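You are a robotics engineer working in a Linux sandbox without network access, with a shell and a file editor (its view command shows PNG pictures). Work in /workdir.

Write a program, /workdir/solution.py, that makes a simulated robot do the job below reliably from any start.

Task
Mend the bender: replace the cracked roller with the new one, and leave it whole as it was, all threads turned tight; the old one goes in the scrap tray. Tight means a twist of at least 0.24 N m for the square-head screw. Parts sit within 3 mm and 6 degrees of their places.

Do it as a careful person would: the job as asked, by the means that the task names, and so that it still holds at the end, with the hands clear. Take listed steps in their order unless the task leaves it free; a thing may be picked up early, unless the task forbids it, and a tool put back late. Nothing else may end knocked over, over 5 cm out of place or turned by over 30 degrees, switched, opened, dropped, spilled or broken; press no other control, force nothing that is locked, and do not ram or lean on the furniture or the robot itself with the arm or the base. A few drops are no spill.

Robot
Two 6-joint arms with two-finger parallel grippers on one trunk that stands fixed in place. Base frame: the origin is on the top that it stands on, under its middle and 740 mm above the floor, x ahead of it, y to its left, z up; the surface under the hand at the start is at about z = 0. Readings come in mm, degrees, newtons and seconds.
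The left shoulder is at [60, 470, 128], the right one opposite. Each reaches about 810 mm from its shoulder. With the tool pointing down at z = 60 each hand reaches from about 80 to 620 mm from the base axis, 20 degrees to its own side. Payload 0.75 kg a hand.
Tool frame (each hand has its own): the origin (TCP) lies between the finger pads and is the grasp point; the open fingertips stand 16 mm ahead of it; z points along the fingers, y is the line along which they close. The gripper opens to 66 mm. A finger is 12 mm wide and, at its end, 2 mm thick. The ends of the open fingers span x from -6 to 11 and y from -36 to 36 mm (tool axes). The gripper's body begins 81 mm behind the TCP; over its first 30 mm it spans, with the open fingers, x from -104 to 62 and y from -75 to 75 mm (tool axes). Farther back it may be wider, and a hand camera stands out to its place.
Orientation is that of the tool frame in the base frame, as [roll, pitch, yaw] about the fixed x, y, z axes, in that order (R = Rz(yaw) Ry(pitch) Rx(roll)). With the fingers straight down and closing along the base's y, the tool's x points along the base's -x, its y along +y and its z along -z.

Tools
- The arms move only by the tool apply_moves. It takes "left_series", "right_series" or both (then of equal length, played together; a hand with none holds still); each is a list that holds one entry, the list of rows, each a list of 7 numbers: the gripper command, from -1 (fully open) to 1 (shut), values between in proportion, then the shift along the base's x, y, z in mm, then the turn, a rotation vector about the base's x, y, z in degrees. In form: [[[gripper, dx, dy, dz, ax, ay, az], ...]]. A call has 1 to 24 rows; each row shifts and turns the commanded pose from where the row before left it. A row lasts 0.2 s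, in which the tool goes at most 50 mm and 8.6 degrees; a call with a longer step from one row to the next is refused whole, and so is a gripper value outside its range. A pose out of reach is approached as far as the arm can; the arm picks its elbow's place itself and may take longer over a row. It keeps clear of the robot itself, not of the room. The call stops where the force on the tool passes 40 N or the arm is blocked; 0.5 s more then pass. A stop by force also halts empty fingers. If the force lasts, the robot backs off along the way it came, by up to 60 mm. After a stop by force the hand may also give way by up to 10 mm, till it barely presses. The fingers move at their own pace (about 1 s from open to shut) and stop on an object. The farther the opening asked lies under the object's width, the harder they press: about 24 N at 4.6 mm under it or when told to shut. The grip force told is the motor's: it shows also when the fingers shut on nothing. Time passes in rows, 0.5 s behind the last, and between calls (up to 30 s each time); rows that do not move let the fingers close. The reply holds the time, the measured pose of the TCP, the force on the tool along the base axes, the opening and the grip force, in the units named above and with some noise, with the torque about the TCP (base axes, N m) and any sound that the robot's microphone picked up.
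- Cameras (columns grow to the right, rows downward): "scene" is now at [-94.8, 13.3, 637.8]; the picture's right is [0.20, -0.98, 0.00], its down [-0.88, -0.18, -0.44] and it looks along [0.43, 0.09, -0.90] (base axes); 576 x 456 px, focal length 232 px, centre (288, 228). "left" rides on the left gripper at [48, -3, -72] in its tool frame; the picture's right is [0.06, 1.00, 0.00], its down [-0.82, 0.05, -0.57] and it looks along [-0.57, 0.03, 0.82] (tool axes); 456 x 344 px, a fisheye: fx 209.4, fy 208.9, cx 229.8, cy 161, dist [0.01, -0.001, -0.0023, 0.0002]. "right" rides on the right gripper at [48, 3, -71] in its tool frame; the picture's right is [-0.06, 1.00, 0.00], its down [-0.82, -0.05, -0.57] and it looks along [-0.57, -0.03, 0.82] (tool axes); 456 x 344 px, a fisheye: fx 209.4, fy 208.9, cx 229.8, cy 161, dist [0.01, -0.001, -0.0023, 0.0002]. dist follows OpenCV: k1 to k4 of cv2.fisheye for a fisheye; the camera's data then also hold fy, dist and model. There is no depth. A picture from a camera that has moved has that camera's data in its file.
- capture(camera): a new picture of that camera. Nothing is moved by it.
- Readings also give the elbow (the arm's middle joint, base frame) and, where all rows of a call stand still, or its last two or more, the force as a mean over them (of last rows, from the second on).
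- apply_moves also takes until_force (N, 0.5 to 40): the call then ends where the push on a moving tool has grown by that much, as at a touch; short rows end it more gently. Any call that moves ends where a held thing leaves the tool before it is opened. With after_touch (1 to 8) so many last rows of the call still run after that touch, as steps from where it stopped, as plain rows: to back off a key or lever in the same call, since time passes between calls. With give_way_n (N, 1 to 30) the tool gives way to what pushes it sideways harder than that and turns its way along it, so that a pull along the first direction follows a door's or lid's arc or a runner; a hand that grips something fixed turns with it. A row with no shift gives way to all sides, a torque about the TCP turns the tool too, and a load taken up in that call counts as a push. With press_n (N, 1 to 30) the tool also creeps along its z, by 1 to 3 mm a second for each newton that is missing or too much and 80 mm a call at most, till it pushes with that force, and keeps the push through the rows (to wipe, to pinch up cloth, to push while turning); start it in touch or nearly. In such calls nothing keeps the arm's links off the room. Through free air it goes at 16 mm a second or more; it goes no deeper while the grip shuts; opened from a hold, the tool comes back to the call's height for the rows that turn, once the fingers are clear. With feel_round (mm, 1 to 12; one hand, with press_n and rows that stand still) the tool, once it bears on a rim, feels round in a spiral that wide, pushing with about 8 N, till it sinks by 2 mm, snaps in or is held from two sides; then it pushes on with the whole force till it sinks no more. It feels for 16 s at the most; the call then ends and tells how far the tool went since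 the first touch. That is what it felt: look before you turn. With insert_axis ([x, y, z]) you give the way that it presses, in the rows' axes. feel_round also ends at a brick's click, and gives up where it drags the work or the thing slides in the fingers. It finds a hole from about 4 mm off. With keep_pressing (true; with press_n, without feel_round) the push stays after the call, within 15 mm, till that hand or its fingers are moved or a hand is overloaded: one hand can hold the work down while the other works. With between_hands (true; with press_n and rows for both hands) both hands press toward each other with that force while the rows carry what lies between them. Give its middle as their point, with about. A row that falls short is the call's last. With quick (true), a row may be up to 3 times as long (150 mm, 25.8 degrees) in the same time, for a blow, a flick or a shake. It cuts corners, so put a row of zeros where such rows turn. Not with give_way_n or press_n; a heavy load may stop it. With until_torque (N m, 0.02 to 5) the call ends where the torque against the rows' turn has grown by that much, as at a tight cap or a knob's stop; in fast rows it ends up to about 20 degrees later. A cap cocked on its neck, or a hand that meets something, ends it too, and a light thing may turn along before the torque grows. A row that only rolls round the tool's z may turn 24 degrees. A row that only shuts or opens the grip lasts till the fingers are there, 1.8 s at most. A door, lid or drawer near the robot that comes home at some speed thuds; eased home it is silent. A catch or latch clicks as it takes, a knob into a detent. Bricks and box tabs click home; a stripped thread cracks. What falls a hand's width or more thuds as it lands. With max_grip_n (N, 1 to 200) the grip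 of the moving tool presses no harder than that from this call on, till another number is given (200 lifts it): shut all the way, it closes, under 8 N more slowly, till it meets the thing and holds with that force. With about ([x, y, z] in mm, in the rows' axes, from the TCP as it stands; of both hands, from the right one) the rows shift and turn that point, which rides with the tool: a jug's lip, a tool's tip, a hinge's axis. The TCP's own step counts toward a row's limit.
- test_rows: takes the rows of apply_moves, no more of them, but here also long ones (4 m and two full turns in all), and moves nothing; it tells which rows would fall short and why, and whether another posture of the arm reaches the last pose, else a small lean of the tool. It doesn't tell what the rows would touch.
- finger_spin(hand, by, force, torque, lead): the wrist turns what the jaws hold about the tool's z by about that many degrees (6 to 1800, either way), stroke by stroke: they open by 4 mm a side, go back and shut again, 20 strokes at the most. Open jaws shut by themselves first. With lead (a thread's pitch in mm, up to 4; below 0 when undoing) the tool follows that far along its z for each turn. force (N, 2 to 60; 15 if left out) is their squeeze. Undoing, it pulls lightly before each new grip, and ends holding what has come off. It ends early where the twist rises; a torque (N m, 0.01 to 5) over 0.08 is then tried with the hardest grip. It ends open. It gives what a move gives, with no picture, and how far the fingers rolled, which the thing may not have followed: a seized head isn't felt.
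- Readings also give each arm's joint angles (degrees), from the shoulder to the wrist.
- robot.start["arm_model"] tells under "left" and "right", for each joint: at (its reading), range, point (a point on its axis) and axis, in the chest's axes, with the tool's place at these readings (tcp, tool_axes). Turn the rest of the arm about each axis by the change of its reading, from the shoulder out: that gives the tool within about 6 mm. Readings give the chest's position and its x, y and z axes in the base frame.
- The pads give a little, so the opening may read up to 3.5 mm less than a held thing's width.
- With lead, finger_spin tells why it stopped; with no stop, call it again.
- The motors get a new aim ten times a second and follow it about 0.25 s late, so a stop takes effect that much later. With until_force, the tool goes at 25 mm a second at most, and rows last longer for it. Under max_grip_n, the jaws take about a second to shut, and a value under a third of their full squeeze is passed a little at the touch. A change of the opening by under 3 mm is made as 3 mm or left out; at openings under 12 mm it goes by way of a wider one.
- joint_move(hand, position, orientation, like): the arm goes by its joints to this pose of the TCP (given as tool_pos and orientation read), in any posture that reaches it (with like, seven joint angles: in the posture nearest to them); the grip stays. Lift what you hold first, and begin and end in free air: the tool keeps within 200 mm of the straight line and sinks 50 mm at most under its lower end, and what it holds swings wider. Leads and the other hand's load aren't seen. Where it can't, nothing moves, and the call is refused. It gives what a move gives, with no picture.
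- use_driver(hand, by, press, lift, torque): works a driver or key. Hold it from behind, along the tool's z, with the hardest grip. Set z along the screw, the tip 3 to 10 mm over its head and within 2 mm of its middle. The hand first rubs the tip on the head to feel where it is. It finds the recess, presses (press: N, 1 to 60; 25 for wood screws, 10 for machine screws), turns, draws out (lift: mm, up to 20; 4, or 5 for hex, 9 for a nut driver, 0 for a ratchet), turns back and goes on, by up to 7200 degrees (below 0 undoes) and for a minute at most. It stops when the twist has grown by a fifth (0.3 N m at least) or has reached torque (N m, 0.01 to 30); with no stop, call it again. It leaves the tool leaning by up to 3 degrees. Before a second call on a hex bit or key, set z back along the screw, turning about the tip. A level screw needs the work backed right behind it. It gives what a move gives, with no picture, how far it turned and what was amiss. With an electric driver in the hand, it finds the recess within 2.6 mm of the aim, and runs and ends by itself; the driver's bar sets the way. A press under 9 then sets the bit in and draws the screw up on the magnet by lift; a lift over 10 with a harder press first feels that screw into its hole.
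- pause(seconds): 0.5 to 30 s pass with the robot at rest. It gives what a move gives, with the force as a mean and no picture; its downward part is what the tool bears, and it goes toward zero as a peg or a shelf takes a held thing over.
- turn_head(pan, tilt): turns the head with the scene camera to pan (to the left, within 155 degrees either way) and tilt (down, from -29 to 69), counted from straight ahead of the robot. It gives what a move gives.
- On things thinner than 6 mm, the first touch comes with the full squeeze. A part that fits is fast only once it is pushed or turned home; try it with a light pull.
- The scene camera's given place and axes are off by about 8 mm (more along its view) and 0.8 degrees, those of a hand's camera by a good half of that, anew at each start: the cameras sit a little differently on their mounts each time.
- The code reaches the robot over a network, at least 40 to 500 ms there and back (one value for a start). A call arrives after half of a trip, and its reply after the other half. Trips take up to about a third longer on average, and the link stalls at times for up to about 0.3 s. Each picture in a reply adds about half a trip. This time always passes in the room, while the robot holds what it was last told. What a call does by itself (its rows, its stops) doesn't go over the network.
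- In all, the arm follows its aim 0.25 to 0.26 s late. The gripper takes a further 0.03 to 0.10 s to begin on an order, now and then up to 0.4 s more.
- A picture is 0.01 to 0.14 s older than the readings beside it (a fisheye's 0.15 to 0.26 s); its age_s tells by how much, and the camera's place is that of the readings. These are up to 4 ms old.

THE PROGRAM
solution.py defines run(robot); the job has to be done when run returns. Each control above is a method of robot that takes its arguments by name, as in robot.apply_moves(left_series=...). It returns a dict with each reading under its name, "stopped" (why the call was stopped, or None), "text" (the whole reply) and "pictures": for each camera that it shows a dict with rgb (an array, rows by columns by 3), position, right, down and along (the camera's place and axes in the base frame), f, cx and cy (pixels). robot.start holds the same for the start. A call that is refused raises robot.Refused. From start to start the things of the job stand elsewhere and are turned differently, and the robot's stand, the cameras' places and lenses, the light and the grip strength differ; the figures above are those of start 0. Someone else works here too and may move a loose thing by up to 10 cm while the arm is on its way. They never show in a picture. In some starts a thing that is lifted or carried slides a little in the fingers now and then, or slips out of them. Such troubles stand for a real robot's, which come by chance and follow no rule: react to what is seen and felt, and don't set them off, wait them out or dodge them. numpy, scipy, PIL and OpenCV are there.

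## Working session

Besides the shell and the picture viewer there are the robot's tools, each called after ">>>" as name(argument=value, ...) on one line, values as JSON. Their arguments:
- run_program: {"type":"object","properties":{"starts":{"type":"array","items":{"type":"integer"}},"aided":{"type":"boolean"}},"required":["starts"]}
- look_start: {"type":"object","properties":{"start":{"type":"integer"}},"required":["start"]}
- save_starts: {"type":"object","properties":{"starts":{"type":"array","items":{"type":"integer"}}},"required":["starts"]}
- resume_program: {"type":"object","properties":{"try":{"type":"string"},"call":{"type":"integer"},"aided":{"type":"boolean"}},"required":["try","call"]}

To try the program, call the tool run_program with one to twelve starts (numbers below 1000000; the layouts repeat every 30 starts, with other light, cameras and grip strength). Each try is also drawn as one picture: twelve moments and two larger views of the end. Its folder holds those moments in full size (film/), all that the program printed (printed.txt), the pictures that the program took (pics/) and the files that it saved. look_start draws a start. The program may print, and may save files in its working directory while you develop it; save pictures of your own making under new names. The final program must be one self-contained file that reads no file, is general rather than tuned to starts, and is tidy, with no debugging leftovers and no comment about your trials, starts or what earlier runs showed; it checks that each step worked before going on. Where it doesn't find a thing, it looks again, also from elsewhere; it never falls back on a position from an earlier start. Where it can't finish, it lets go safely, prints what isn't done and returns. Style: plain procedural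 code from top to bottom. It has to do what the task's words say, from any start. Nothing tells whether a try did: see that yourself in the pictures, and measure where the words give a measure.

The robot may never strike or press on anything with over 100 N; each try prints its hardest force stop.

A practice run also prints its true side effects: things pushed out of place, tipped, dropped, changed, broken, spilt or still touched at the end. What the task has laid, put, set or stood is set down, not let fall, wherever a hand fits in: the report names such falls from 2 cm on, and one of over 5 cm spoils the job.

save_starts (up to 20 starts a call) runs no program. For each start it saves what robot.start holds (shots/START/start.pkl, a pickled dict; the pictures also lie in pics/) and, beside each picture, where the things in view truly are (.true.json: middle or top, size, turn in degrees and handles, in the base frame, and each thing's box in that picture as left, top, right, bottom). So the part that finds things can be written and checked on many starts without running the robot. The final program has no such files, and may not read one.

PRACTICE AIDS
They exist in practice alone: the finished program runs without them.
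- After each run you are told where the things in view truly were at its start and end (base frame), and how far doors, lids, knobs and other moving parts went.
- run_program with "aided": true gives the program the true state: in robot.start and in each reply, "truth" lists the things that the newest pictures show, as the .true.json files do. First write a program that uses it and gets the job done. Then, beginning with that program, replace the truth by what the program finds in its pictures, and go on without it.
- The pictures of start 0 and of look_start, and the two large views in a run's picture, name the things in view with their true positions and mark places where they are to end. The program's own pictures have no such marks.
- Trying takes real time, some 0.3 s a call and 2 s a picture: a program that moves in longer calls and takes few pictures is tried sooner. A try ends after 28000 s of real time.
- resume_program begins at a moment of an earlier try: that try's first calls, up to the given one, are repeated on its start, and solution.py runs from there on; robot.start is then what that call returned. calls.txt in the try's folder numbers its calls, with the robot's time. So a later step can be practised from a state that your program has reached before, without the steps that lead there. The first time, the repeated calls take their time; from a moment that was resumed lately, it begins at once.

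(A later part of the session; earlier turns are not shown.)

```bash
cd /workdir && wc -l src/*.py && cat src/a_geom.py src/b_arm.py
```

```text
   78 src/a_geom.py
  227 src/b_arm.py
  211 src/c_see.py
  158 src/d_find.py
   85 src/e_room.py
  116 src/f_look.py
  577 src/g_job.py
 1452 total
"""Mend the bench bar bender: change its cracked roller for the new one."""
from contextlib import suppress
from types import SimpleNamespace

import cv2
import numpy as np
from scipy.ndimage import gaussian_filter1d, map_coordinates, maximum_filter1d
from scipy.spatial.transform import Rotation

UP = np.array([0.0, 0.0, 1.0])


class Trouble(Exception):
    """A step did not go as it should."""


# ---------------------------------------------------------------- geometry

def frame(position=(0, 0, 0), turn=(0, 0, 0)):
    """A 4 x 4 pose from a position and a rotation vector in degrees."""
    pose = np.eye(4)
    pose[:3, :3] = Rotation.from_rotvec(np.array(turn, float), degrees=True).as_matrix()
    pose[:3, 3] = position
    return pose


def turn_between(start, end):
    """The rotation vector (degrees, outer axes) that takes one pose's axes to the other's."""
    return Rotation.from_matrix(end[:3, :3] @ start[:3, :3].T).as_rotvec(degrees=True)


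def moved(pose, shift=(0, 0, 0), turn=(0, 0, 0)):
    """The pose shifted, and turned about its own origin, in the outer axes."""
    result = frame(pose[:3, 3] + shift, turn)
    result[:3, :3] = result[:3, :3] @ pose[:3, :3]
    return result


def lifted(pose, height):
    return moved(pose, height * UP)


def carry(pose, points):
    """Points given in a pose's axes, in the outer axes."""
    return np.asarray(points, float) @ pose[:3, :3].T + pose[:3, 3]


def pointing_down(position, heading):
    """A tool pose with the fingers down; the hand camera is on the side of the heading."""
    return frame(position, (0, 0, heading)) @ frame(turn=(180, 0, 0))


def heading_of(pose):
    return np.degrees(np.arctan2(pose[1, 0], pose[0, 0]))


def level_gap(one, other):
    return np.linalg.norm((one - other)[:2, 3])


def tilt_of(pose):
    return np.degrees(np.arccos(min(1.0, abs(pose[2, 2]))))


def wrap(angle, period=360.0):
    return (angle + period / 2) % period - period / 2


def unit(vectors):
    return vectors / (np.linalg.norm(vectors, axis=-1, keepdims=True) + 1e-12)


def outward(angles):
    """Level unit vectors at these angles (degrees)."""
    angles = np.radians(angles)
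    return np.stack([np.cos(angles), np.sin(angles), np.zeros_like(angles)], -1)


# ---------------------------------------------------------------- arms

JOINTS = [0, 1, 3, 4, 5, 6]
PLAY = np.array([0.15, 1.05, 0.3, 0.15, 0.2, 0.2])      # degrees that friction holds each joint back
DROOP = np.array([0, 0.15, 0.04, 0, 0, 0])              # a joint's sag per mm that one degree lowers the tool
RUN_UP = np.array([0.7, 1.0, 1.0, 1.0, 1.0, 1.0])       # degrees over which a joint's friction is taken up
OPENING = 66.0
TIP = 16.0                                              # fingertips ahead of the TCP
CRUISE = 155.0                                          # height at which the empty hand clears everything


def make_arm(robot, name):
    start = robot.start
    model = start["arm_model"][name]
    chest = np.array(start["chest position"])
    home = frame(chest + model["tcp"])
    home[:3, :3] = Rotation.from_matrix(np.array(model["tool_axes"]).T).as_matrix()
    arm = SimpleNamespace(
        robot=robot, name=name, home=home, at=np.array(model["at"])[JOINTS],
        points=np.array(model["point"])[JOINTS] + chest, axes=unit(np.array(model["axis"])[JOINTS]),
        limits=np.array(model["range"])[JOINTS], grip=-1.0,
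        offset=np.zeros(6),     # true joint angles less the read ones
        sag=np.zeros(6),        # what the read joint angles have beyond the foreseen ones
        sense=np.zeros(6),      # the way that each joint last ran, from -1 to 1
        taught=False,           # whether the offsets have been measured
        in_step=False,          # whether the commanded pose is known exactly
        load=0.0,               # the weight in the jaws
        held=None)              # the pose of the thing in the jaws, in the tool's axes
    take_readings(arm, start)
    arm.command = arm.read
    arm.mount = np.linalg.inv(arm.read) @ camera_pose(start["pictures"][name])
    return arm


def forward(arm, joints):
    """The tool pose at these joint angles, and its Jacobian (mm and degrees per degree)."""
    pose, axes, points = np.eye(4), [], []
    turns = Rotation.from_rotvec(arm.axes * (joints - arm.at)[:, None], degrees=True).as_matrix()
    for turn, axis, point in zip(turns, arm.axes, arm.points):
        axes.append(pose[:3, :3] @ axis)
        points.append(carry(pose, point))
        link = np.eye(4)
        link[:3, :3], link[:3, 3] = turn, point - turn @ point
        pose = pose @ link
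    pose = pose @ arm.home
    return pose, np.vstack([np.radians(np.cross(axes, pose[:3, 3] - points)).T, np.transpose(axes)])


def inverse(arm, pose, guess):
    """The joint angles for a tool pose, nearest to the guess; None if it is out of reach."""
    joints = np.array(guess, float)
    for _ in range(40):
        now, jacobian = forward(arm, joints)
        miss = np.r_[pose[:3, 3] - now[:3, 3], turn_between(now, pose)]
        if np.abs(miss).max() < 1e-3:
            return joints
        step = np.linalg.solve(jacobian.T @ jacobian + 1e-5 * np.eye(6), jacobian.T @ miss)
        joints += step * min(1.0, 20.0 / np.abs(step).max())
    return None


def posture(arm, pose, bend=26):
    """Joint angles for a tool pose that keep well off the joints' ends; None if there are none."""
    joints = inverse(arm, pose, (60, 25, 80, 0, 75, 0))
    if joints is None:
        return None
    joints[5] = wrap(joints[5])
    room = np.minimum(joints - arm.limits[:, 0], arm.limits[:, 1] - joints)
    return joints if (room > (8, 6, bend, 90, 8, 3)).all() else None


def take_readings(arm, reply):
    arm.read = frame(reply[arm.name + "_tool_pos"])
    arm.read[:3, :3] = Rotation.from_euler("xyz", reply[arm.name + "_orientation"], degrees=True).as_matrix()
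    rounded = np.array(reply[arm.name + "_joint angles"])[JOINTS]
    exact = inverse(arm, arm.read, rounded)
    arm.joints = rounded if exact is None else exact
    arm.width = reply[arm.name + "_gripper_width"]
    arm.force = np.array(reply.get(arm.name + "_mean force", reply[arm.name + "_ft_force"]))
    arm.torque = np.array(reply[arm.name + "_ft_torque"])
    return reply


def tool_pose(arm):
    """Where the tool truly is, as far as the camera has taught the joints' offsets."""
    return forward(arm, arm.joints + arm.offset)[0]


def steps_between(start, end, stride):
    """Poses along the straight way, each a row apart."""
    shift, turn = end[:3, 3] - start[:3, 3], turn_between(start, end)
    count = int(max(1, np.ceil(np.linalg.norm(shift) / stride), np.ceil(np.linalg.norm(turn) / 8.0)))
    return [moved(start, shift * k / count, turn * k / count) for k in range(1, count + 1)]


def play(arm, poses, then_grip=None, **options):
    """Take the commanded pose through these poses; returns why it was stopped, or None."""
    steps = [(arm.grip, pose) for pose in poses] + ([] if then_grip is None else [(then_grip, poses[-1])])
    for first in range(0, len(steps), 24):
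        rows = []
        for arm.grip, pose in steps[first:first + 24]:
            rows.append(np.r_[arm.grip, pose[:3, 3] - arm.command[:3, 3], turn_between(arm.command, pose)].tolist())
            arm.command = pose
        stopped = take_readings(arm, arm.robot.apply_moves(**{arm.name + "_series": [rows]}, **options))["stopped"]
        astray = np.linalg.norm((arm.read - arm.command)[:3, 3]) > 70 or np.linalg.norm(turn_between(arm.read, arm.command)) > 12
        if stopped or astray:
            arm.command, arm.sense, arm.in_step = arm.read, np.zeros(6), False
            if not stopped:
                get_in_step(arm)
            return stopped or "it fell short"
    return None


def rest(arm, seconds=0.5):
    take_readings(arm, arm.robot.pause(seconds=seconds))


def get_in_step(arm):
    """Tell the arm its commanded pose outright, so that later rows count from a known one."""
    angles = Rotation.from_matrix(arm.command[:3, :3]).as_euler("xyz", degrees=True)
    take_readings(arm, arm.robot.joint_move(hand=arm.name, position=arm.command[:3, 3].tolist(), orientation=angles.tolist(),
                                            like=np.insert(arm.joints, 2, 0.0).tolist()))
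    arm.in_step = True


def follow(arm, way, **options):
    """Take the arm through these true joint angles, leading each joint by its sag and its friction."""
    poses, last = [arm.command], arm.joints + arm.offset
    for joints in way:
        arm.sense = np.clip(arm.sense + (joints - last) / 0.3, -1, 1)
        lead = DROOP * (1 + arm.load / 12) * forward(arm, joints)[1][2] + PLAY * arm.sense - arm.sag
        poses += steps_between(poses[-1], forward(arm, joints - arm.offset + lead)[0], 48.0)
        last = joints
    return play(arm, poses[1:], **options)


def way_through(arm, poses):
    """The true joint angles along a row of tool poses."""
    way = [arm.joints + arm.offset]
    for pose in poses:
        way.append(inverse(arm, pose, way[-1]))
        if way[-1] is None:
            raise Trouble(f"the {arm.name} hand does not reach {pose[:3, 3].round()}")
    return way[1:]


def go(arm, pose, stride=20.0, **options):
    """Move the tool in a straight line."""
    return follow(arm, way_through(arm, steps_between(tool_pose(arm), pose, stride)), **options)


def set_jaws(arm, width):
    """Ease the joints where they stand, then open or shut the jaws."""
    arm.sense = np.zeros(6)
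    return follow(arm, [arm.joints + arm.offset], then_grip=float(np.clip(1 - 2 * width / OPENING, -1, 1)))


def roll(arm, angle, rise=0.0, pace=20.0, **options):
    """Turn the tool about its own axis, anticlockwise as seen from behind, and draw it back by rise."""
    count = int(np.ceil(abs(angle) / pace))
    return play(arm, [arm.command @ frame((0, 0, -rise * k / count), (0, 0, -angle * k / count))
                      for k in range(1, count + 1)], **options)


def settle(arm, pose, gain=0.5):
    """Come to a pose from just above it, with every joint's friction taken up the way down."""
    joints = way_through(arm, steps_between(tool_pose(arm), pose, 60.0))[-1]
    sense = np.where(np.linalg.solve(forward(arm, joints)[1], [0, 0, -1, 0, 0, 0]) < -0.005, -1, 1)
    run_up = [joints - sense * RUN_UP * part for part in (1, 1, 0.66, 0.33, 0, 0)]
    approach = way_through(arm, steps_between(tool_pose(arm), forward(arm, run_up[0])[0], 20.0))
    stopped = follow(arm, approach + run_up)
    if not stopped:
        arm.sag = np.clip(arm.sag + gain * (arm.joints + arm.offset - joints), -0.8, 0.8)
    note_settle(arm, arm.joints + arm.offset - joints, sense, pose)
    return stopped


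def settle_within(arm, pose, tolerance, tries=6):
    """Settle again and again till the tool stands that near to the pose, seen from above."""
    for _ in range(tries):
        settle(arm, pose)
        if level_gap(tool_pose(arm), pose) < tolerance:
            return True
    return False


def sweep(arm, start, end, places):
    """Poses at these places that turn from the start's axes to the end's, the way the wrist can."""
    first, last = inverse(arm, start, arm.joints + arm.offset), posture(arm, end, 10)
    if first is None or last is None:
        raise Trouble(f"the {arm.name} hand does not reach {end[:3, 3].round()}")
    poses = np.array([forward(arm, first + (last - first) * part)[0] for part in np.linspace(0, 1, len(places))])
    poses[:, :3, 3] = places
    return poses


def within_reach(arm, pose):
    """The pose, drawn toward the shoulder as far as the arm needs."""
    inward = unit((arm.points[1] - pose[:3, 3]) * (1, 1, 0))
    for back in range(0, 160, 5):
        if posture(arm, moved(pose, back * inward)) is not None:
            return moved(pose, back * inward)
    return pose


def overhead(arm, pose):
    """A pose above all the things on the table, as nearly over this one as the arm reaches."""
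    return within_reach(arm, lifted(pose, max(0.0, CRUISE - pose[2, 3])))


def travel(arm, pose):
    """Take the empty hand to a pose: up, across and down."""
    start, end = overhead(arm, tool_pose(arm)), overhead(arm, pose)
    stopped = go(arm, start, 25.0) if tool_pose(arm)[2, 3] < CRUISE - 10 else None
    if not arm.in_step:
        get_in_step(arm)
    turn = np.abs(sweep_turn(arm, start, end))
    count = 2 + int(max(level_gap(start, end) / 35, turn / 7.5))
    across = list(sweep(arm, start, end, np.linspace(start[:3, 3], end[:3, 3], count)))
    if stopped or follow(arm, way_through(arm, across[1:] + steps_between(end, pose, 20.0))):
        raise Trouble(f"the {arm.name} hand met something on its way")


def sweep_turn(arm, start, end):
    """By how many degrees the hand's heading changes in a sweep."""
    headings = [heading_of(pose) for pose in sweep(arm, start, end, np.zeros((5, 3)))]
    return wrap(np.diff(headings)).sum()
```

```bash
cd /workdir && cat src/g_job.py
```

```text
# ---------------------------------------------------------------- handling

POST_TOP = 47.0
NUDGES = [(0, 0, 0), (0, 0, 0), *(2.2 * outward(np.arange(0.0, 360, 60)))]


def check_way(arm, stopped):
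    if stopped:
        raise Trouble(f"the {arm.name} hand was stopped: {stopped}")


def check_grip(arm, width, stopped=None):
    if abs(arm.width - width) > 3.5:
        arm.held, arm.load = None, 0.0
        raise Trouble(f"the {arm.name} jaws stand at {arm.width} mm instead of {width} mm")
    check_way(arm, stopped)


def held_pose(arm):
    return tool_pose(arm) @ arm.held


def put(arm, pose, stride=5.0):
    """Take the held part in a straight line to this pose."""
    return go(arm, pose @ np.linalg.inv(arm.held), stride)


def come_down(arm, grip):
    check_way(arm, go(arm, grip, 6.0))
    if tool_pose(arm)[2, 3] > grip[2, 3] + 6:
        raise Trouble(f"the {arm.name} fingers stand on something")


def let_go(arm, width, height=30.0):
    set_jaws(arm, width)
    arm.held, arm.load = None, 0.0
    go(arm, within_reach(arm, lifted(tool_pose(arm), height)), 8.0)


def free_hand(arm):
    """Lower what the hand holds till it rests, let go and rise."""
    if arm.held is not None:
        go(arm, lifted(tool_pose(arm), -held_pose(arm)[2, 3] - 4), 4.0, until_force=14)
    if arm.held is not None or tool_pose(arm)[2, 3] < 100:
        let_go(arm, min(OPENING, max(arm.width + 14, 44)), 45)


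def line_up(arm, hover, mouth, width, see_held):
    """Bring the held part to this pose, judged by the lower end of its bore, which is so high above its origin."""
    for _ in range(6):
        check_grip(arm, width, settle(arm, hover @ np.linalg.inv(arm.held)))
        see_held()
        miss = carry(held_pose(arm), mouth * UP) - carry(hover, mouth * UP)
        note('hover', miss, turn_between(hover, held_pose(arm)))
        if np.linalg.norm(miss[:2]) < 1.0 and np.linalg.norm(turn_between(hover, held_pose(arm))) < 2.0:
            return


# ---------------------------------------------------------------- getting to know the place

def survey(shop):
    """Find the bender, and measure each hand's camera and each arm's errors on its plate."""
    for arm in shop.arms:
        set_jaws(arm, OPENING)
        park(arm)
        rest(arm)
        seat = seat_camera(arm.name, [(take_picture(shop.robot, arm.name), arm.width)])
        note('seat', seat is not None)
        arm.mount, arm.taught = arm.mount if seat is None else seat, False
    shop.bench = spot_from_head(shop, "bench")
    last = nearest_arm(shop, shop.bench)
    for trust, arm in zip((0.9, 0.5), sorted(shop.arms, key=lambda arm: arm is last)):
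        near_end = min((shop.bench @ frame((0, y, 170)) for y in (0, -110)), key=lambda end: level_gap(end, PARKED[arm.name]))
        look_from(shop, use(shop, arm), pointing_down(near_end[:3, 3], 180))
        if not arm.taught:
            raise Trouble(f"the {arm.name} hand's camera does not make out the bender")
        error = trust * (arm.read - tool_pose(arm))[:3, 3] * (1, 1, 0)
        arm.offset = inverse(arm, moved(tool_pose(arm), error), arm.joints) - arm.joints
        shop.bench, shop.scene_error = moved(shop.bench, error), shop.scene_error + error
        note('bench', shop.bench[:3, 3], arm.offset)
    shop.lever, shop.rollers = shop.bench, {"old": lifted(shop.bench, PLATE_TOP)}
    return True


# ---------------------------------------------------------------- the screw

PITCH = 1.25
THREAD = 4.2 * 360          # degrees from tight to free
HEAD_WIDTH = 10.8           # what the jaws read on the square head's flats
TIGHT_GRIP = 76.5           # the TCP's height on the head of the tight screw
LOOSE_GRIP = 81.5           # and on the head of the loose one


def screw_grip(shop, heading, height, aside=0.5):
    return shop.bench @ pointing_down((0, 0, height), heading) @ frame((-aside, 0, 0))


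def stroke_ends(shop, arm):
    """The least and the greatest heading over the screw that the wrist allows, a multiple of 90 degrees apart."""
    ahead = 180 - heading_of(shop.bench)
    wrist, turned = (posture(arm, screw_grip(shop, ahead + more, 100), 10)[5] for more in (0, 1))
    headings = [heading for heading in range(-360, 721, 90) if abs(wrist + (heading - ahead) * (turned - wrist)) < 166]
    return headings[0], headings[-1]


def come_down_on_screw(shop, arm, grip, tolerance, opening=46):
    hover = lifted(grip, 97 - grip[2, 3])
    set_jaws(arm, opening)
    for _ in range(4):
        settle(arm, hover)
        look(shop, arm)
        if level_gap(tool_pose(arm), hover) > tolerance:
            settle_within(arm, hover, tolerance)
        go(arm, grip, 5.0)
        if level_gap(tool_pose(arm), grip) < tolerance + 0.4 and abs(tool_pose(arm)[2, 3] - grip[2, 3]) < 2.0:
            return
        go(arm, hover, 8.0)
    come_down(arm, grip)


def grip_afresh(shop, arm, heading, back, height):
    """Open the jaws, turn them back by so much to this heading and shut them on the head again."""
    set_jaws(arm, 40)
    check_way(arm, roll(arm, back))
    grip = screw_grip(shop, heading, height)
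    for _ in range(4):
        check_way(arm, settle(arm, grip))
        if level_gap(tool_pose(arm), grip) < 2.0 and abs(tool_pose(arm)[2, 3] - height) < 2.0:
            break
    set_jaws(arm, 0)


def undo_screw(shop):
    """Turn the screw out of its thread. It stays standing in the disc."""
    arm = use(shop, nearest_arm(shop, shop.bench))
    first, last = stroke_ends(shop, arm)
    look_from(shop, arm, screw_grip(shop, first, 130))
    come_down_on_screw(shop, arm, screw_grip(shop, first, TIGHT_GRIP + min(5.0, PITCH * shop.undone / 360)), 1.2)
    set_jaws(arm, 0)
    while True:
        rise = PITCH * np.clip(THREAD - shop.undone - 180, 0, last - first) / 360
        check_grip(arm, HEAD_WIDTH, roll(arm, last - first, rise))
        shop.undone += last - first
        note('undo', shop.undone, arm)
        if shop.undone > THREAD + 270:
            break
        grip_afresh(shop, arm, first, first - last, min(LOOSE_GRIP, TIGHT_GRIP + PITCH * shop.undone / 360))
    shop.undone = THREAD
    let_go(arm, 40)
    return True


def centre_disc(shop, arm, heading):
    """If the disc lies off the post, shut the jaws on it along that way, which pushes it to the middle."""
    for _ in range(5):
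        offset = see_disc(look_from(shop, arm, screw_grip(shop, heading, 130)), shop.bench)
        if offset is None:
            raise Trouble("the disc does not show on the lever")
        if np.linalg.norm(offset) < 2.5:
            return
        across_it = heading + wrap(np.degrees(np.arctan2(offset[1], offset[0])) + 90 - heading, 180)
        travel(arm, screw_grip(shop, across_it, 110))
        come_down_on_screw(shop, arm, screw_grip(shop, across_it, 66, 4), 1.0, OPENING)
        set_jaws(arm, 34)
        note('disc', arm)
        let_go(arm, OPENING, 35)


def centre_screw(shop, arm, heading, nudge):
    """Shut the jaws on the loose screw from two sides in turn, which stands it upright over its hole."""
    found = 0
    for side in (-90, 0) * 3:
        come_down_on_screw(shop, arm, moved(screw_grip(shop, heading + side, LOOSE_GRIP + 1), nudge), 0.7)
        set_jaws(arm, 0)
        if arm.width > HEAD_WIDTH + 1.5:
            set_jaws(arm, 26)
            roll(arm, -25)
            set_jaws(arm, 0)
            roll(arm, 25)
        note('flats', arm)
        found = found + 1 if abs(arm.width - HEAD_WIDTH) < 1.5 else 0
        if found >= 2 and side == 0:
            return
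        let_go(arm, 46, 16)
    raise Trouble("the jaws do not find the screw's head")


def run_screw_in(shop):
    """Start the screw in its thread and turn it down till it bears on the disc."""
    arm = use(shop, nearest_arm(shop, shop.bench))
    last, first = stroke_ends(shop, arm)
    centre_disc(shop, arm, (first + last) / 2)
    look_from(shop, arm, screw_grip(shop, first - 90, 130))
    centre_screw(shop, arm, first, 0.5 * np.array(NUDGES[shop.attempt % len(NUDGES)]))
    go(arm, lifted(tool_pose(arm), -3), 2.0)
    for turned in range(0, int(THREAD + 720), first - last):
        if turned:
            grip_afresh(shop, arm, first, first - last, max(TIGHT_GRIP + 1, LOOSE_GRIP - PITCH * turned / 360))
        stopped = roll(arm, last - first, -PITCH * (first - last) / 360, 12.0, until_torque=0.15)
        note('in', turned, arm, stopped)
        check_grip(arm, HEAD_WIDTH)
        shop.undone -= first - last
        if stopped:
            shop.flats = heading_of(np.linalg.inv(shop.bench) @ tool_pose(arm))
            let_go(arm, 40)
            return shop.undone < 360 or not undo_screw(shop)
    raise Trouble("the screw has not taken its thread")


def tighten_screw(shop):
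    """Twist the screw till the torque, less the wrist's own friction, is well over what is asked."""
    arm = use(shop, nearest_arm(shop, shop.bench))
    middle = np.mean(stroke_ends(shop, arm))
    heading = middle + wrap(shop.flats - middle, 90)
    travel(arm, screw_grip(shop, heading + 12, 105))
    friction = []
    for _ in range(3):
        roll(arm, -4)
        friction.append(arm.torque[2])
    come_down_on_screw(shop, arm, screw_grip(shop, heading, TIGHT_GRIP + 0.5, (1.5, 0.5, 2.5)[shop.attempt % 3]), 0.8)
    check_grip(arm, HEAD_WIDTH, set_jaws(arm, 0))
    shut, twist = arm.width, 0.0
    note('flats', np.array(friction) * 100, arm)
    for _ in range(20):
        roll(arm, -4)
        note('tight', arm)
        twist = max(twist, arm.torque[2] - max(0.0, np.mean(friction)))
        if arm.width > shut + 0.5:
            break
        shop.flats = heading_of(np.linalg.inv(shop.bench) @ tool_pose(arm))
        if twist > 0.4:
            break
    roll(arm, 3)
    let_go(arm, 40)
    print(f"The screw was twisted with {twist:.2f} N m.")
    return twist > 0.32


# ---------------------------------------------------------------- the lever, with the disc and the screw riding on its eye

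BAR_WIDTH = 21.7
LEVER_GRIP = pointing_down((0, -64, 51), 270) @ frame((-2, 0, 0))       # in the lever's axes, where it balances
ASIDE = frame((70, -14, -0.5), (0, 0, -29))                             # on its rest and its pin, clear of the post


def find_lever(shop):
    """Measure the lever and its disc from two sides; the arm is left over the place to grip."""
    arm = use(shop, nearest_arm(shop, shop.lever @ LEVER_GRIP))
    set_jaws(arm, OPENING)
    side = min((0, 180), key=lambda side: abs(wrap(heading_of(shop.lever) + side - 180)))
    level = frame(shop.lever[:3, 3] * (1, 1, 0), (0, 0, heading_of(shop.lever)))
    pictures = [look_from(shop, arm, level @ pointing_down((0, -95, 140), side) @ frame((-8, 0, 0)))]
    guess, score = best_match(pictures[0], carry(level, (0, -95, 46)), 230, 2, LEVER_PATTERN, range(0, 360, 2))
    note('lever match', score)
    lever = see_lever(pictures, guess, None, (6, 6, 0.5, 0.3, 0.1, 3)) if score > 0.4 else None
    if lever is None:
        park(arm)
        shop.lever = spot_from_head(shop, "lever")
        raise Trouble("the lever is not where it was left")
    shop.lever = lever
    pictures.append(look_from(shop, arm, lifted(lever @ LEVER_GRIP, 55)))
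    cocked = see_lever(pictures, lever, None, (6, 6, 6, 4, 0.1, 3))
    lever = cocked if cocked is not None and cocked[2, 3] > 7 else see_lever(pictures, lever, None, (6, 6, 0.3, 0.3, 0.1, 3))
    if lever is None:
        raise Trouble("the lever's outline does not show")
    shop.lever, shop.disc = lever, see_disc(pictures[0], lever)
    return arm


def see_held_lever(shop, arm):
    picture = look(shop, arm)
    lever = see_lever([picture], held_pose(arm), shop.disc, (1, 0.05, 0.5, 4, 0.05, 2))
    if lever is not None:
        arm.held = np.linalg.inv(tool_pose(arm)) @ lever
    shop.lever = held_pose(arm)


def lift_lever(shop, arm):
    """Grip the lever and lift it level till its eye is above the post."""
    grip = shop.lever @ LEVER_GRIP
    set_jaws(arm, 48)
    settle_within(arm, lifted(grip, 22), 2.0)
    come_down(arm, grip)
    check_grip(arm, BAR_WIDTH, set_jaws(arm, 0))
    look(shop, arm)
    arm.held, arm.load = np.linalg.inv(tool_pose(arm)) @ shop.lever, 5.4
    level = frame(shop.lever[:3, 3] * (1, 1, 0), (0, 0, heading_of(shop.lever)))
    for height in (26, 30, 34):
        check_grip(arm, BAR_WIDTH, put(arm, lifted(level, height)))
        see_held_lever(shop, arm)
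        if shop.lever[2, 3] > 20:
            return True
    check_grip(arm, BAR_WIDTH, put(arm, level))
    let_go(arm, 48)
    return False


def put_lever_aside(shop, arm):
    aside = shop.bench @ ASIDE
    check_grip(arm, BAR_WIDTH, put(arm, lifted(aside, 25), 10.0))
    see_held_lever(shop, arm)
    check_grip(arm, BAR_WIDTH, put(arm, lifted(aside, -3)))
    shop.lever = held_pose(arm)
    let_go(arm, 48)


def lies_at(lever, goal, slack, angle):
    return level_gap(lever, goal) < slack and abs(wrap(heading_of(lever) - heading_of(goal))) < angle and lever[2, 3] < 5


def take_lever_off(shop):
    arm = find_lever(shop)
    if lies_at(shop.lever, shop.bench @ ASIDE, 12, 10):
        return True
    if lift_lever(shop, arm):
        put_lever_aside(shop, arm)
    else:
        shop.undone = THREAD - 360
        undo_screw(shop)
    return False


def straighten_lever(shop, arm):
    """Shut the jaws on the bar where it should lie, which swings it there about the post."""
    grip = shop.bench @ frame((0, -32, 3)) @ LEVER_GRIP
    set_jaws(arm, OPENING)
    travel(arm, lifted(grip, 22))
    look(shop, arm)
    settle_within(arm, lifted(grip, 22), 0.8)
    come_down(arm, grip)
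    set_jaws(arm, 17)
    let_go(arm, 48)


def put_lever_back(shop):
    arm = find_lever(shop)
    if lies_at(shop.lever, shop.bench, 2.8, 9):
        if abs(carry(np.linalg.inv(shop.bench) @ shop.lever, (0, -95, 0))[0]) < 1.5 + 0.1 * shop.attempt:
            return True
        straighten_lever(shop, arm)
    elif lift_lever(shop, arm):
        seat = shop.bench @ frame((0, -1.3, 0))         # from this side the eye slides on to the post
        check_grip(arm, BAR_WIDTH, put(arm, lifted(seat, 25), 10.0))
        see_held_lever(shop, arm)
        line_up(arm, lifted(seat, 21), 34, BAR_WIDTH, lambda: see_held_lever(shop, arm))
        check_grip(arm, BAR_WIDTH, put(arm, lifted(seat, -1), 4.0))
        shop.lever = seat
        let_go(arm, 48)
    return False


# ---------------------------------------------------------------- the rollers

ROLLER_WIDTH = 49.8
ROLLER_POINTS = np.vstack([25 * outward(np.arange(0.0, 360, 45)), np.zeros(3)])


def roller_grips(pose, lean=0):
    middle = carry(pose, 11 * UP) + 2 * UP
    return [pointing_down(middle, heading) @ frame(turn=(0, lean, 0)) @ frame((-2, 0, -10)) for heading in range(0, 360, 15)]


def choose_grip(shop, age, goal):
    """The arm and the grip for the roller: upright, and by an arm that also reaches the goal, if that can be."""
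    things = obstacles(shop, without=[age, "post"])
    able = [arm for arm in shop.arms if best_pose(shop, [arm], roller_grips(goal), things)]
    for arms, leans, near in ((able, [0], things), (shop.arms, [0], things), (shop.arms, [-20, 20], things),
                              (shop.arms, [-35, 35], things), (shop.arms, [0], [thing for thing in things if thing[3] > 100])):
        choice = best_pose(shop, arms, [grip for lean in leans for grip in roller_grips(shop.rollers[age], lean)], near)
        if choice:
            return choice
    raise Trouble(f"no hand gets at the {age} roller")


def see_lying_roller(shop, arm, age):
    """Measure the roller under the hand; returns how far it is from where it was thought to be."""
    near = frame(shop.rollers[age][:3, 3] * (1, 1, 0))
    pose = see_roller(look(shop, arm), age, near, 125, (0, 6, 12, 22, 34, 46), 2)
    if pose is None:
        raise Trouble(f"the {arm.name} hand's camera does not find the {age} roller")
    shop.rollers[age] = pose
    return level_gap(pose, near)


def go_over_roller(shop, age, goal):
    """Find the things on the table anew and bring an open hand just over the roller; returns the arm and its grip."""
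    for arm in shop.arms:
        park(arm)
    shop.tray, shop.key = spot_from_head(shop, "tray"), spot_from_head(shop, "key", needed=False)
    for name in shop.loose:
        pose = spot_from_head(shop, name, needed=name == age)
        shop.rollers.update({} if pose is None else {name: pose})
    for _ in range(5):
        arm, grip = choose_grip(shop, age, goal())
        set_jaws(use(shop, arm), OPENING)
        travel(arm, within_reach(arm, lifted(grip, 115)))
        for slack in (20, 6):
            before = shop.rollers[age]
            strayed = see_lying_roller(shop, arm, age) > slack
            grip = moved(grip, carry(shop.rollers[age], 11 * UP) - carry(before, 11 * UP))
            grip = lifted(grip, max(0.0, 20 - grip[2, 3]))
            if strayed or elbow_room(carry(grip, hand_points(OPENING)), obstacles(shop, without=[age, "post"])) <= 0:
                break
            check_way(arm, go(arm, lifted(grip, 45)))
        else:
            return arm, grip
    raise Trouble(f"no grip is found on the {age} roller")


def see_held_roller(shop, arm, age):
    picture = look(shop, arm)
    pose = see_roller(picture, age, held_pose(arm), 46, (-10, -5, 0, 5), 4)
    if pose is not None:
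        arm.held = np.linalg.inv(tool_pose(arm)) @ pose


def take_roller(shop, arm, age, grip):
    settle_within(arm, lifted(grip, 26), 2.0)
    come_down(arm, grip)
    check_grip(arm, ROLLER_WIDTH, set_jaws(arm, 0))
    arm.held, arm.load = np.linalg.inv(tool_pose(arm)) @ shop.rollers[age], 2.8
    shop.loose.add(age)
    see_held_roller(shop, arm, age)


def pose_to_place(shop, arm, age, place):
    """The tool pose with the most room that stands the held roller on this place; None if there is none."""
    poses = [place @ frame(turn=(0, 0, heading)) @ np.linalg.inv(arm.held) for heading in range(0, 360, 15)]
    choice = best_pose(shop, [arm], poses, obstacles(shop, without=[age, "post"]))
    return choice and choice[1]


def carry_roller(shop, arm, age, end):
    """Lift the roller and carry it to just over this tool pose."""
    points = np.vstack([hand_points(ROLLER_WIDTH), carry(arm.held, ROLLER_POINTS)])
    way = low_way(arm, end, points, obstacles(shop, without=[age]))
    for extra in (0, 6):
        check_grip(arm, ROLLER_WIDTH, go(arm, lifted(way[0], extra), 6.0))
        if tool_pose(arm)[2, 3] > way[0][2, 3] - 5:
            break
    check_grip(arm, ROLLER_WIDTH, follow(arm, way_through(arm, way[1:])))
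    see_held_roller(shop, arm, age)


def upright(arm, place):
    """The held roller's pose when it stands on this place, turned as it is now."""
    return frame(place[:3, 3], (0, 0, heading_of(held_pose(arm))))


def set_roller_down(shop, arm, age, place):
    place = upright(arm, place)
    check_grip(arm, ROLLER_WIDTH, put(arm, lifted(place, 10)))
    check_grip(arm, ROLLER_WIDTH, put(arm, lifted(place, -3), 4.0))
    note('down', held_pose(arm)[:3, 3], arm)
    shop.rollers[age] = place
    let_go(arm, 62, 45)


def hand_over(shop, giver, age, goal):
    """Set the held roller down where the other arm reaches it too, near the way to the goal."""
    taker = next(arm for arm in shop.arms if arm is not giver)
    things, here = obstacles(shop, without=[age]), shop.rollers[age]
    places = [frame((x, y, 0)) for x in range(110, 400, 20) for y in range(-80, 81, 20)]
    for place in sorted(places, key=lambda p: level_gap(p, here) + level_gap(p, goal) + abs(p[1, 3])):
        if elbow_room(carry(place, ROLLER_POINTS), things) > 22 and best_pose(shop, [taker], roller_grips(place), things):
            end = pose_to_place(shop, giver, age, place)
            if end is not None:
                carry_roller(shop, giver, age, end)
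                return set_roller_down(shop, giver, age, place)
    raise Trouble("there is no place to hand the roller over")


def in_tray(shop, pose):
    return (np.abs((np.linalg.inv(shop.tray) @ pose)[:2, 3]) < (58, 43)).all()


def scrap_old_roller(shop):
    if "old" in shop.loose:
        for arm in shop.arms:
            park(arm)
        shop.tray, shop.rollers["old"] = spot_from_head(shop, "tray"), spot_from_head(shop, "old")
        if in_tray(shop, shop.rollers["old"]):
            return True
    arm, grip = go_over_roller(shop, "old", lambda: lifted(shop.tray, 4))
    take_roller(shop, arm, "old", grip)
    for _ in range(3):
        floor = lifted(shop.tray, 4)
        end = pose_to_place(shop, arm, "old", floor)
        if end is None:
            hand_over(shop, arm, "old", floor)
            return False
        carry_roller(shop, arm, "old", lifted(end, 44))
        shop.tray = see_tray(look(shop, arm), shop.tray)
        if level_gap(shop.tray, floor) < 20:
            set_roller_down(shop, arm, "old", floor)
            return False
    raise Trouble("the scrap tray does not stay put")


def lower_over_post(shop, arm, seat):
    """Line the held roller up with the post and slide it down; returns whether it went on."""
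    for nudge in NUDGES:
        target = moved(seat, nudge)
        line_up(arm, lifted(target, 43), 0, ROLLER_WIDTH, lambda: see_held_roller(shop, arm, "new"))
        check_grip(arm, ROLLER_WIDTH, put(arm, lifted(target, 27), 4.0))
        see_held_roller(shop, arm, "new")
        note('mouth', (held_pose(arm) - seat)[:3, 3], arm)
        if held_pose(arm)[2, 3] < POST_TOP - 3.5:
            for push in (2, 7):
                check_grip(arm, ROLLER_WIDTH, put(arm, lifted(target, -push)))
                note('seat', (held_pose(arm) - seat)[:3, 3], arm)
                if held_pose(arm)[2, 3] < seat[2, 3] + 3:
                    break
            return True
        check_grip(arm, ROLLER_WIDTH, put(arm, lifted(target, 47)))
    return False


def fit_new_roller(shop):
    def is_seated():
        return level_gap(shop.rollers["new"], seat) < 3 and shop.rollers["new"][2, 3] < PLATE_TOP + 4

    seat = lifted(shop.bench, PLATE_TOP)
    arm, grip = go_over_roller(shop, "new", lambda: seat)
    if is_seated():
        return True
    take_roller(shop, arm, "new", grip)
    end = pose_to_place(shop, arm, "new", seat)
    if end is None:
        hand_over(shop, arm, "new", seat)
        return False
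    carry_roller(shop, arm, "new", end)
    if not lower_over_post(shop, arm, upright(arm, seat)):
        hand_over(shop, arm, "new", seat)
        return False
    shop.rollers["new"] = seat
    let_go(arm, 62, 60)
    see_lying_roller(shop, arm, "new")
    return is_seated()


# ---------------------------------------------------------------- the job

STEPS = [("find the bender", survey, 3), ("undo the screw", undo_screw, 4), ("take the lever off", take_lever_off, 8),
         ("put the cracked roller in the scrap tray", scrap_old_roller, 9), ("fit the new roller", fit_new_roller, 9),
         ("put the lever back", put_lever_back, 12), ("run the screw in", run_screw_in, 5), ("tighten the screw", tighten_screw, 6)]


def keep_trying(shop, step, attempts):
    """Run a step till it has seen or felt that it is done."""
    for shop.attempt in range(attempts):
        try:
            if step(shop):
                return True
        except (Trouble, shop.robot.Refused) as trouble:
            print(f"Setback: {trouble}.")
            note_trouble(trouble)
            for arm in shop.arms:
                with suppress(Trouble, shop.robot.Refused):
                    free_hand(arm)
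    return False


def run(robot):
    shop = SimpleNamespace(robot=robot, arms=[make_arm(robot, "left"), make_arm(robot, "right")], head=None,
                           scene_error=np.zeros(3), undone=0.0, loose={"new"})
    for done, (_, step, attempts) in enumerate(STEPS):
        if not keep_trying(shop, step, attempts):
            print("Not done:", "; ".join(what for what, _, _ in STEPS[done:]) + ".")
            break
    else:
        print("The bender is mended.")
    for arm in shop.arms:
        with suppress(Trouble, robot.Refused):
            park(arm)
```

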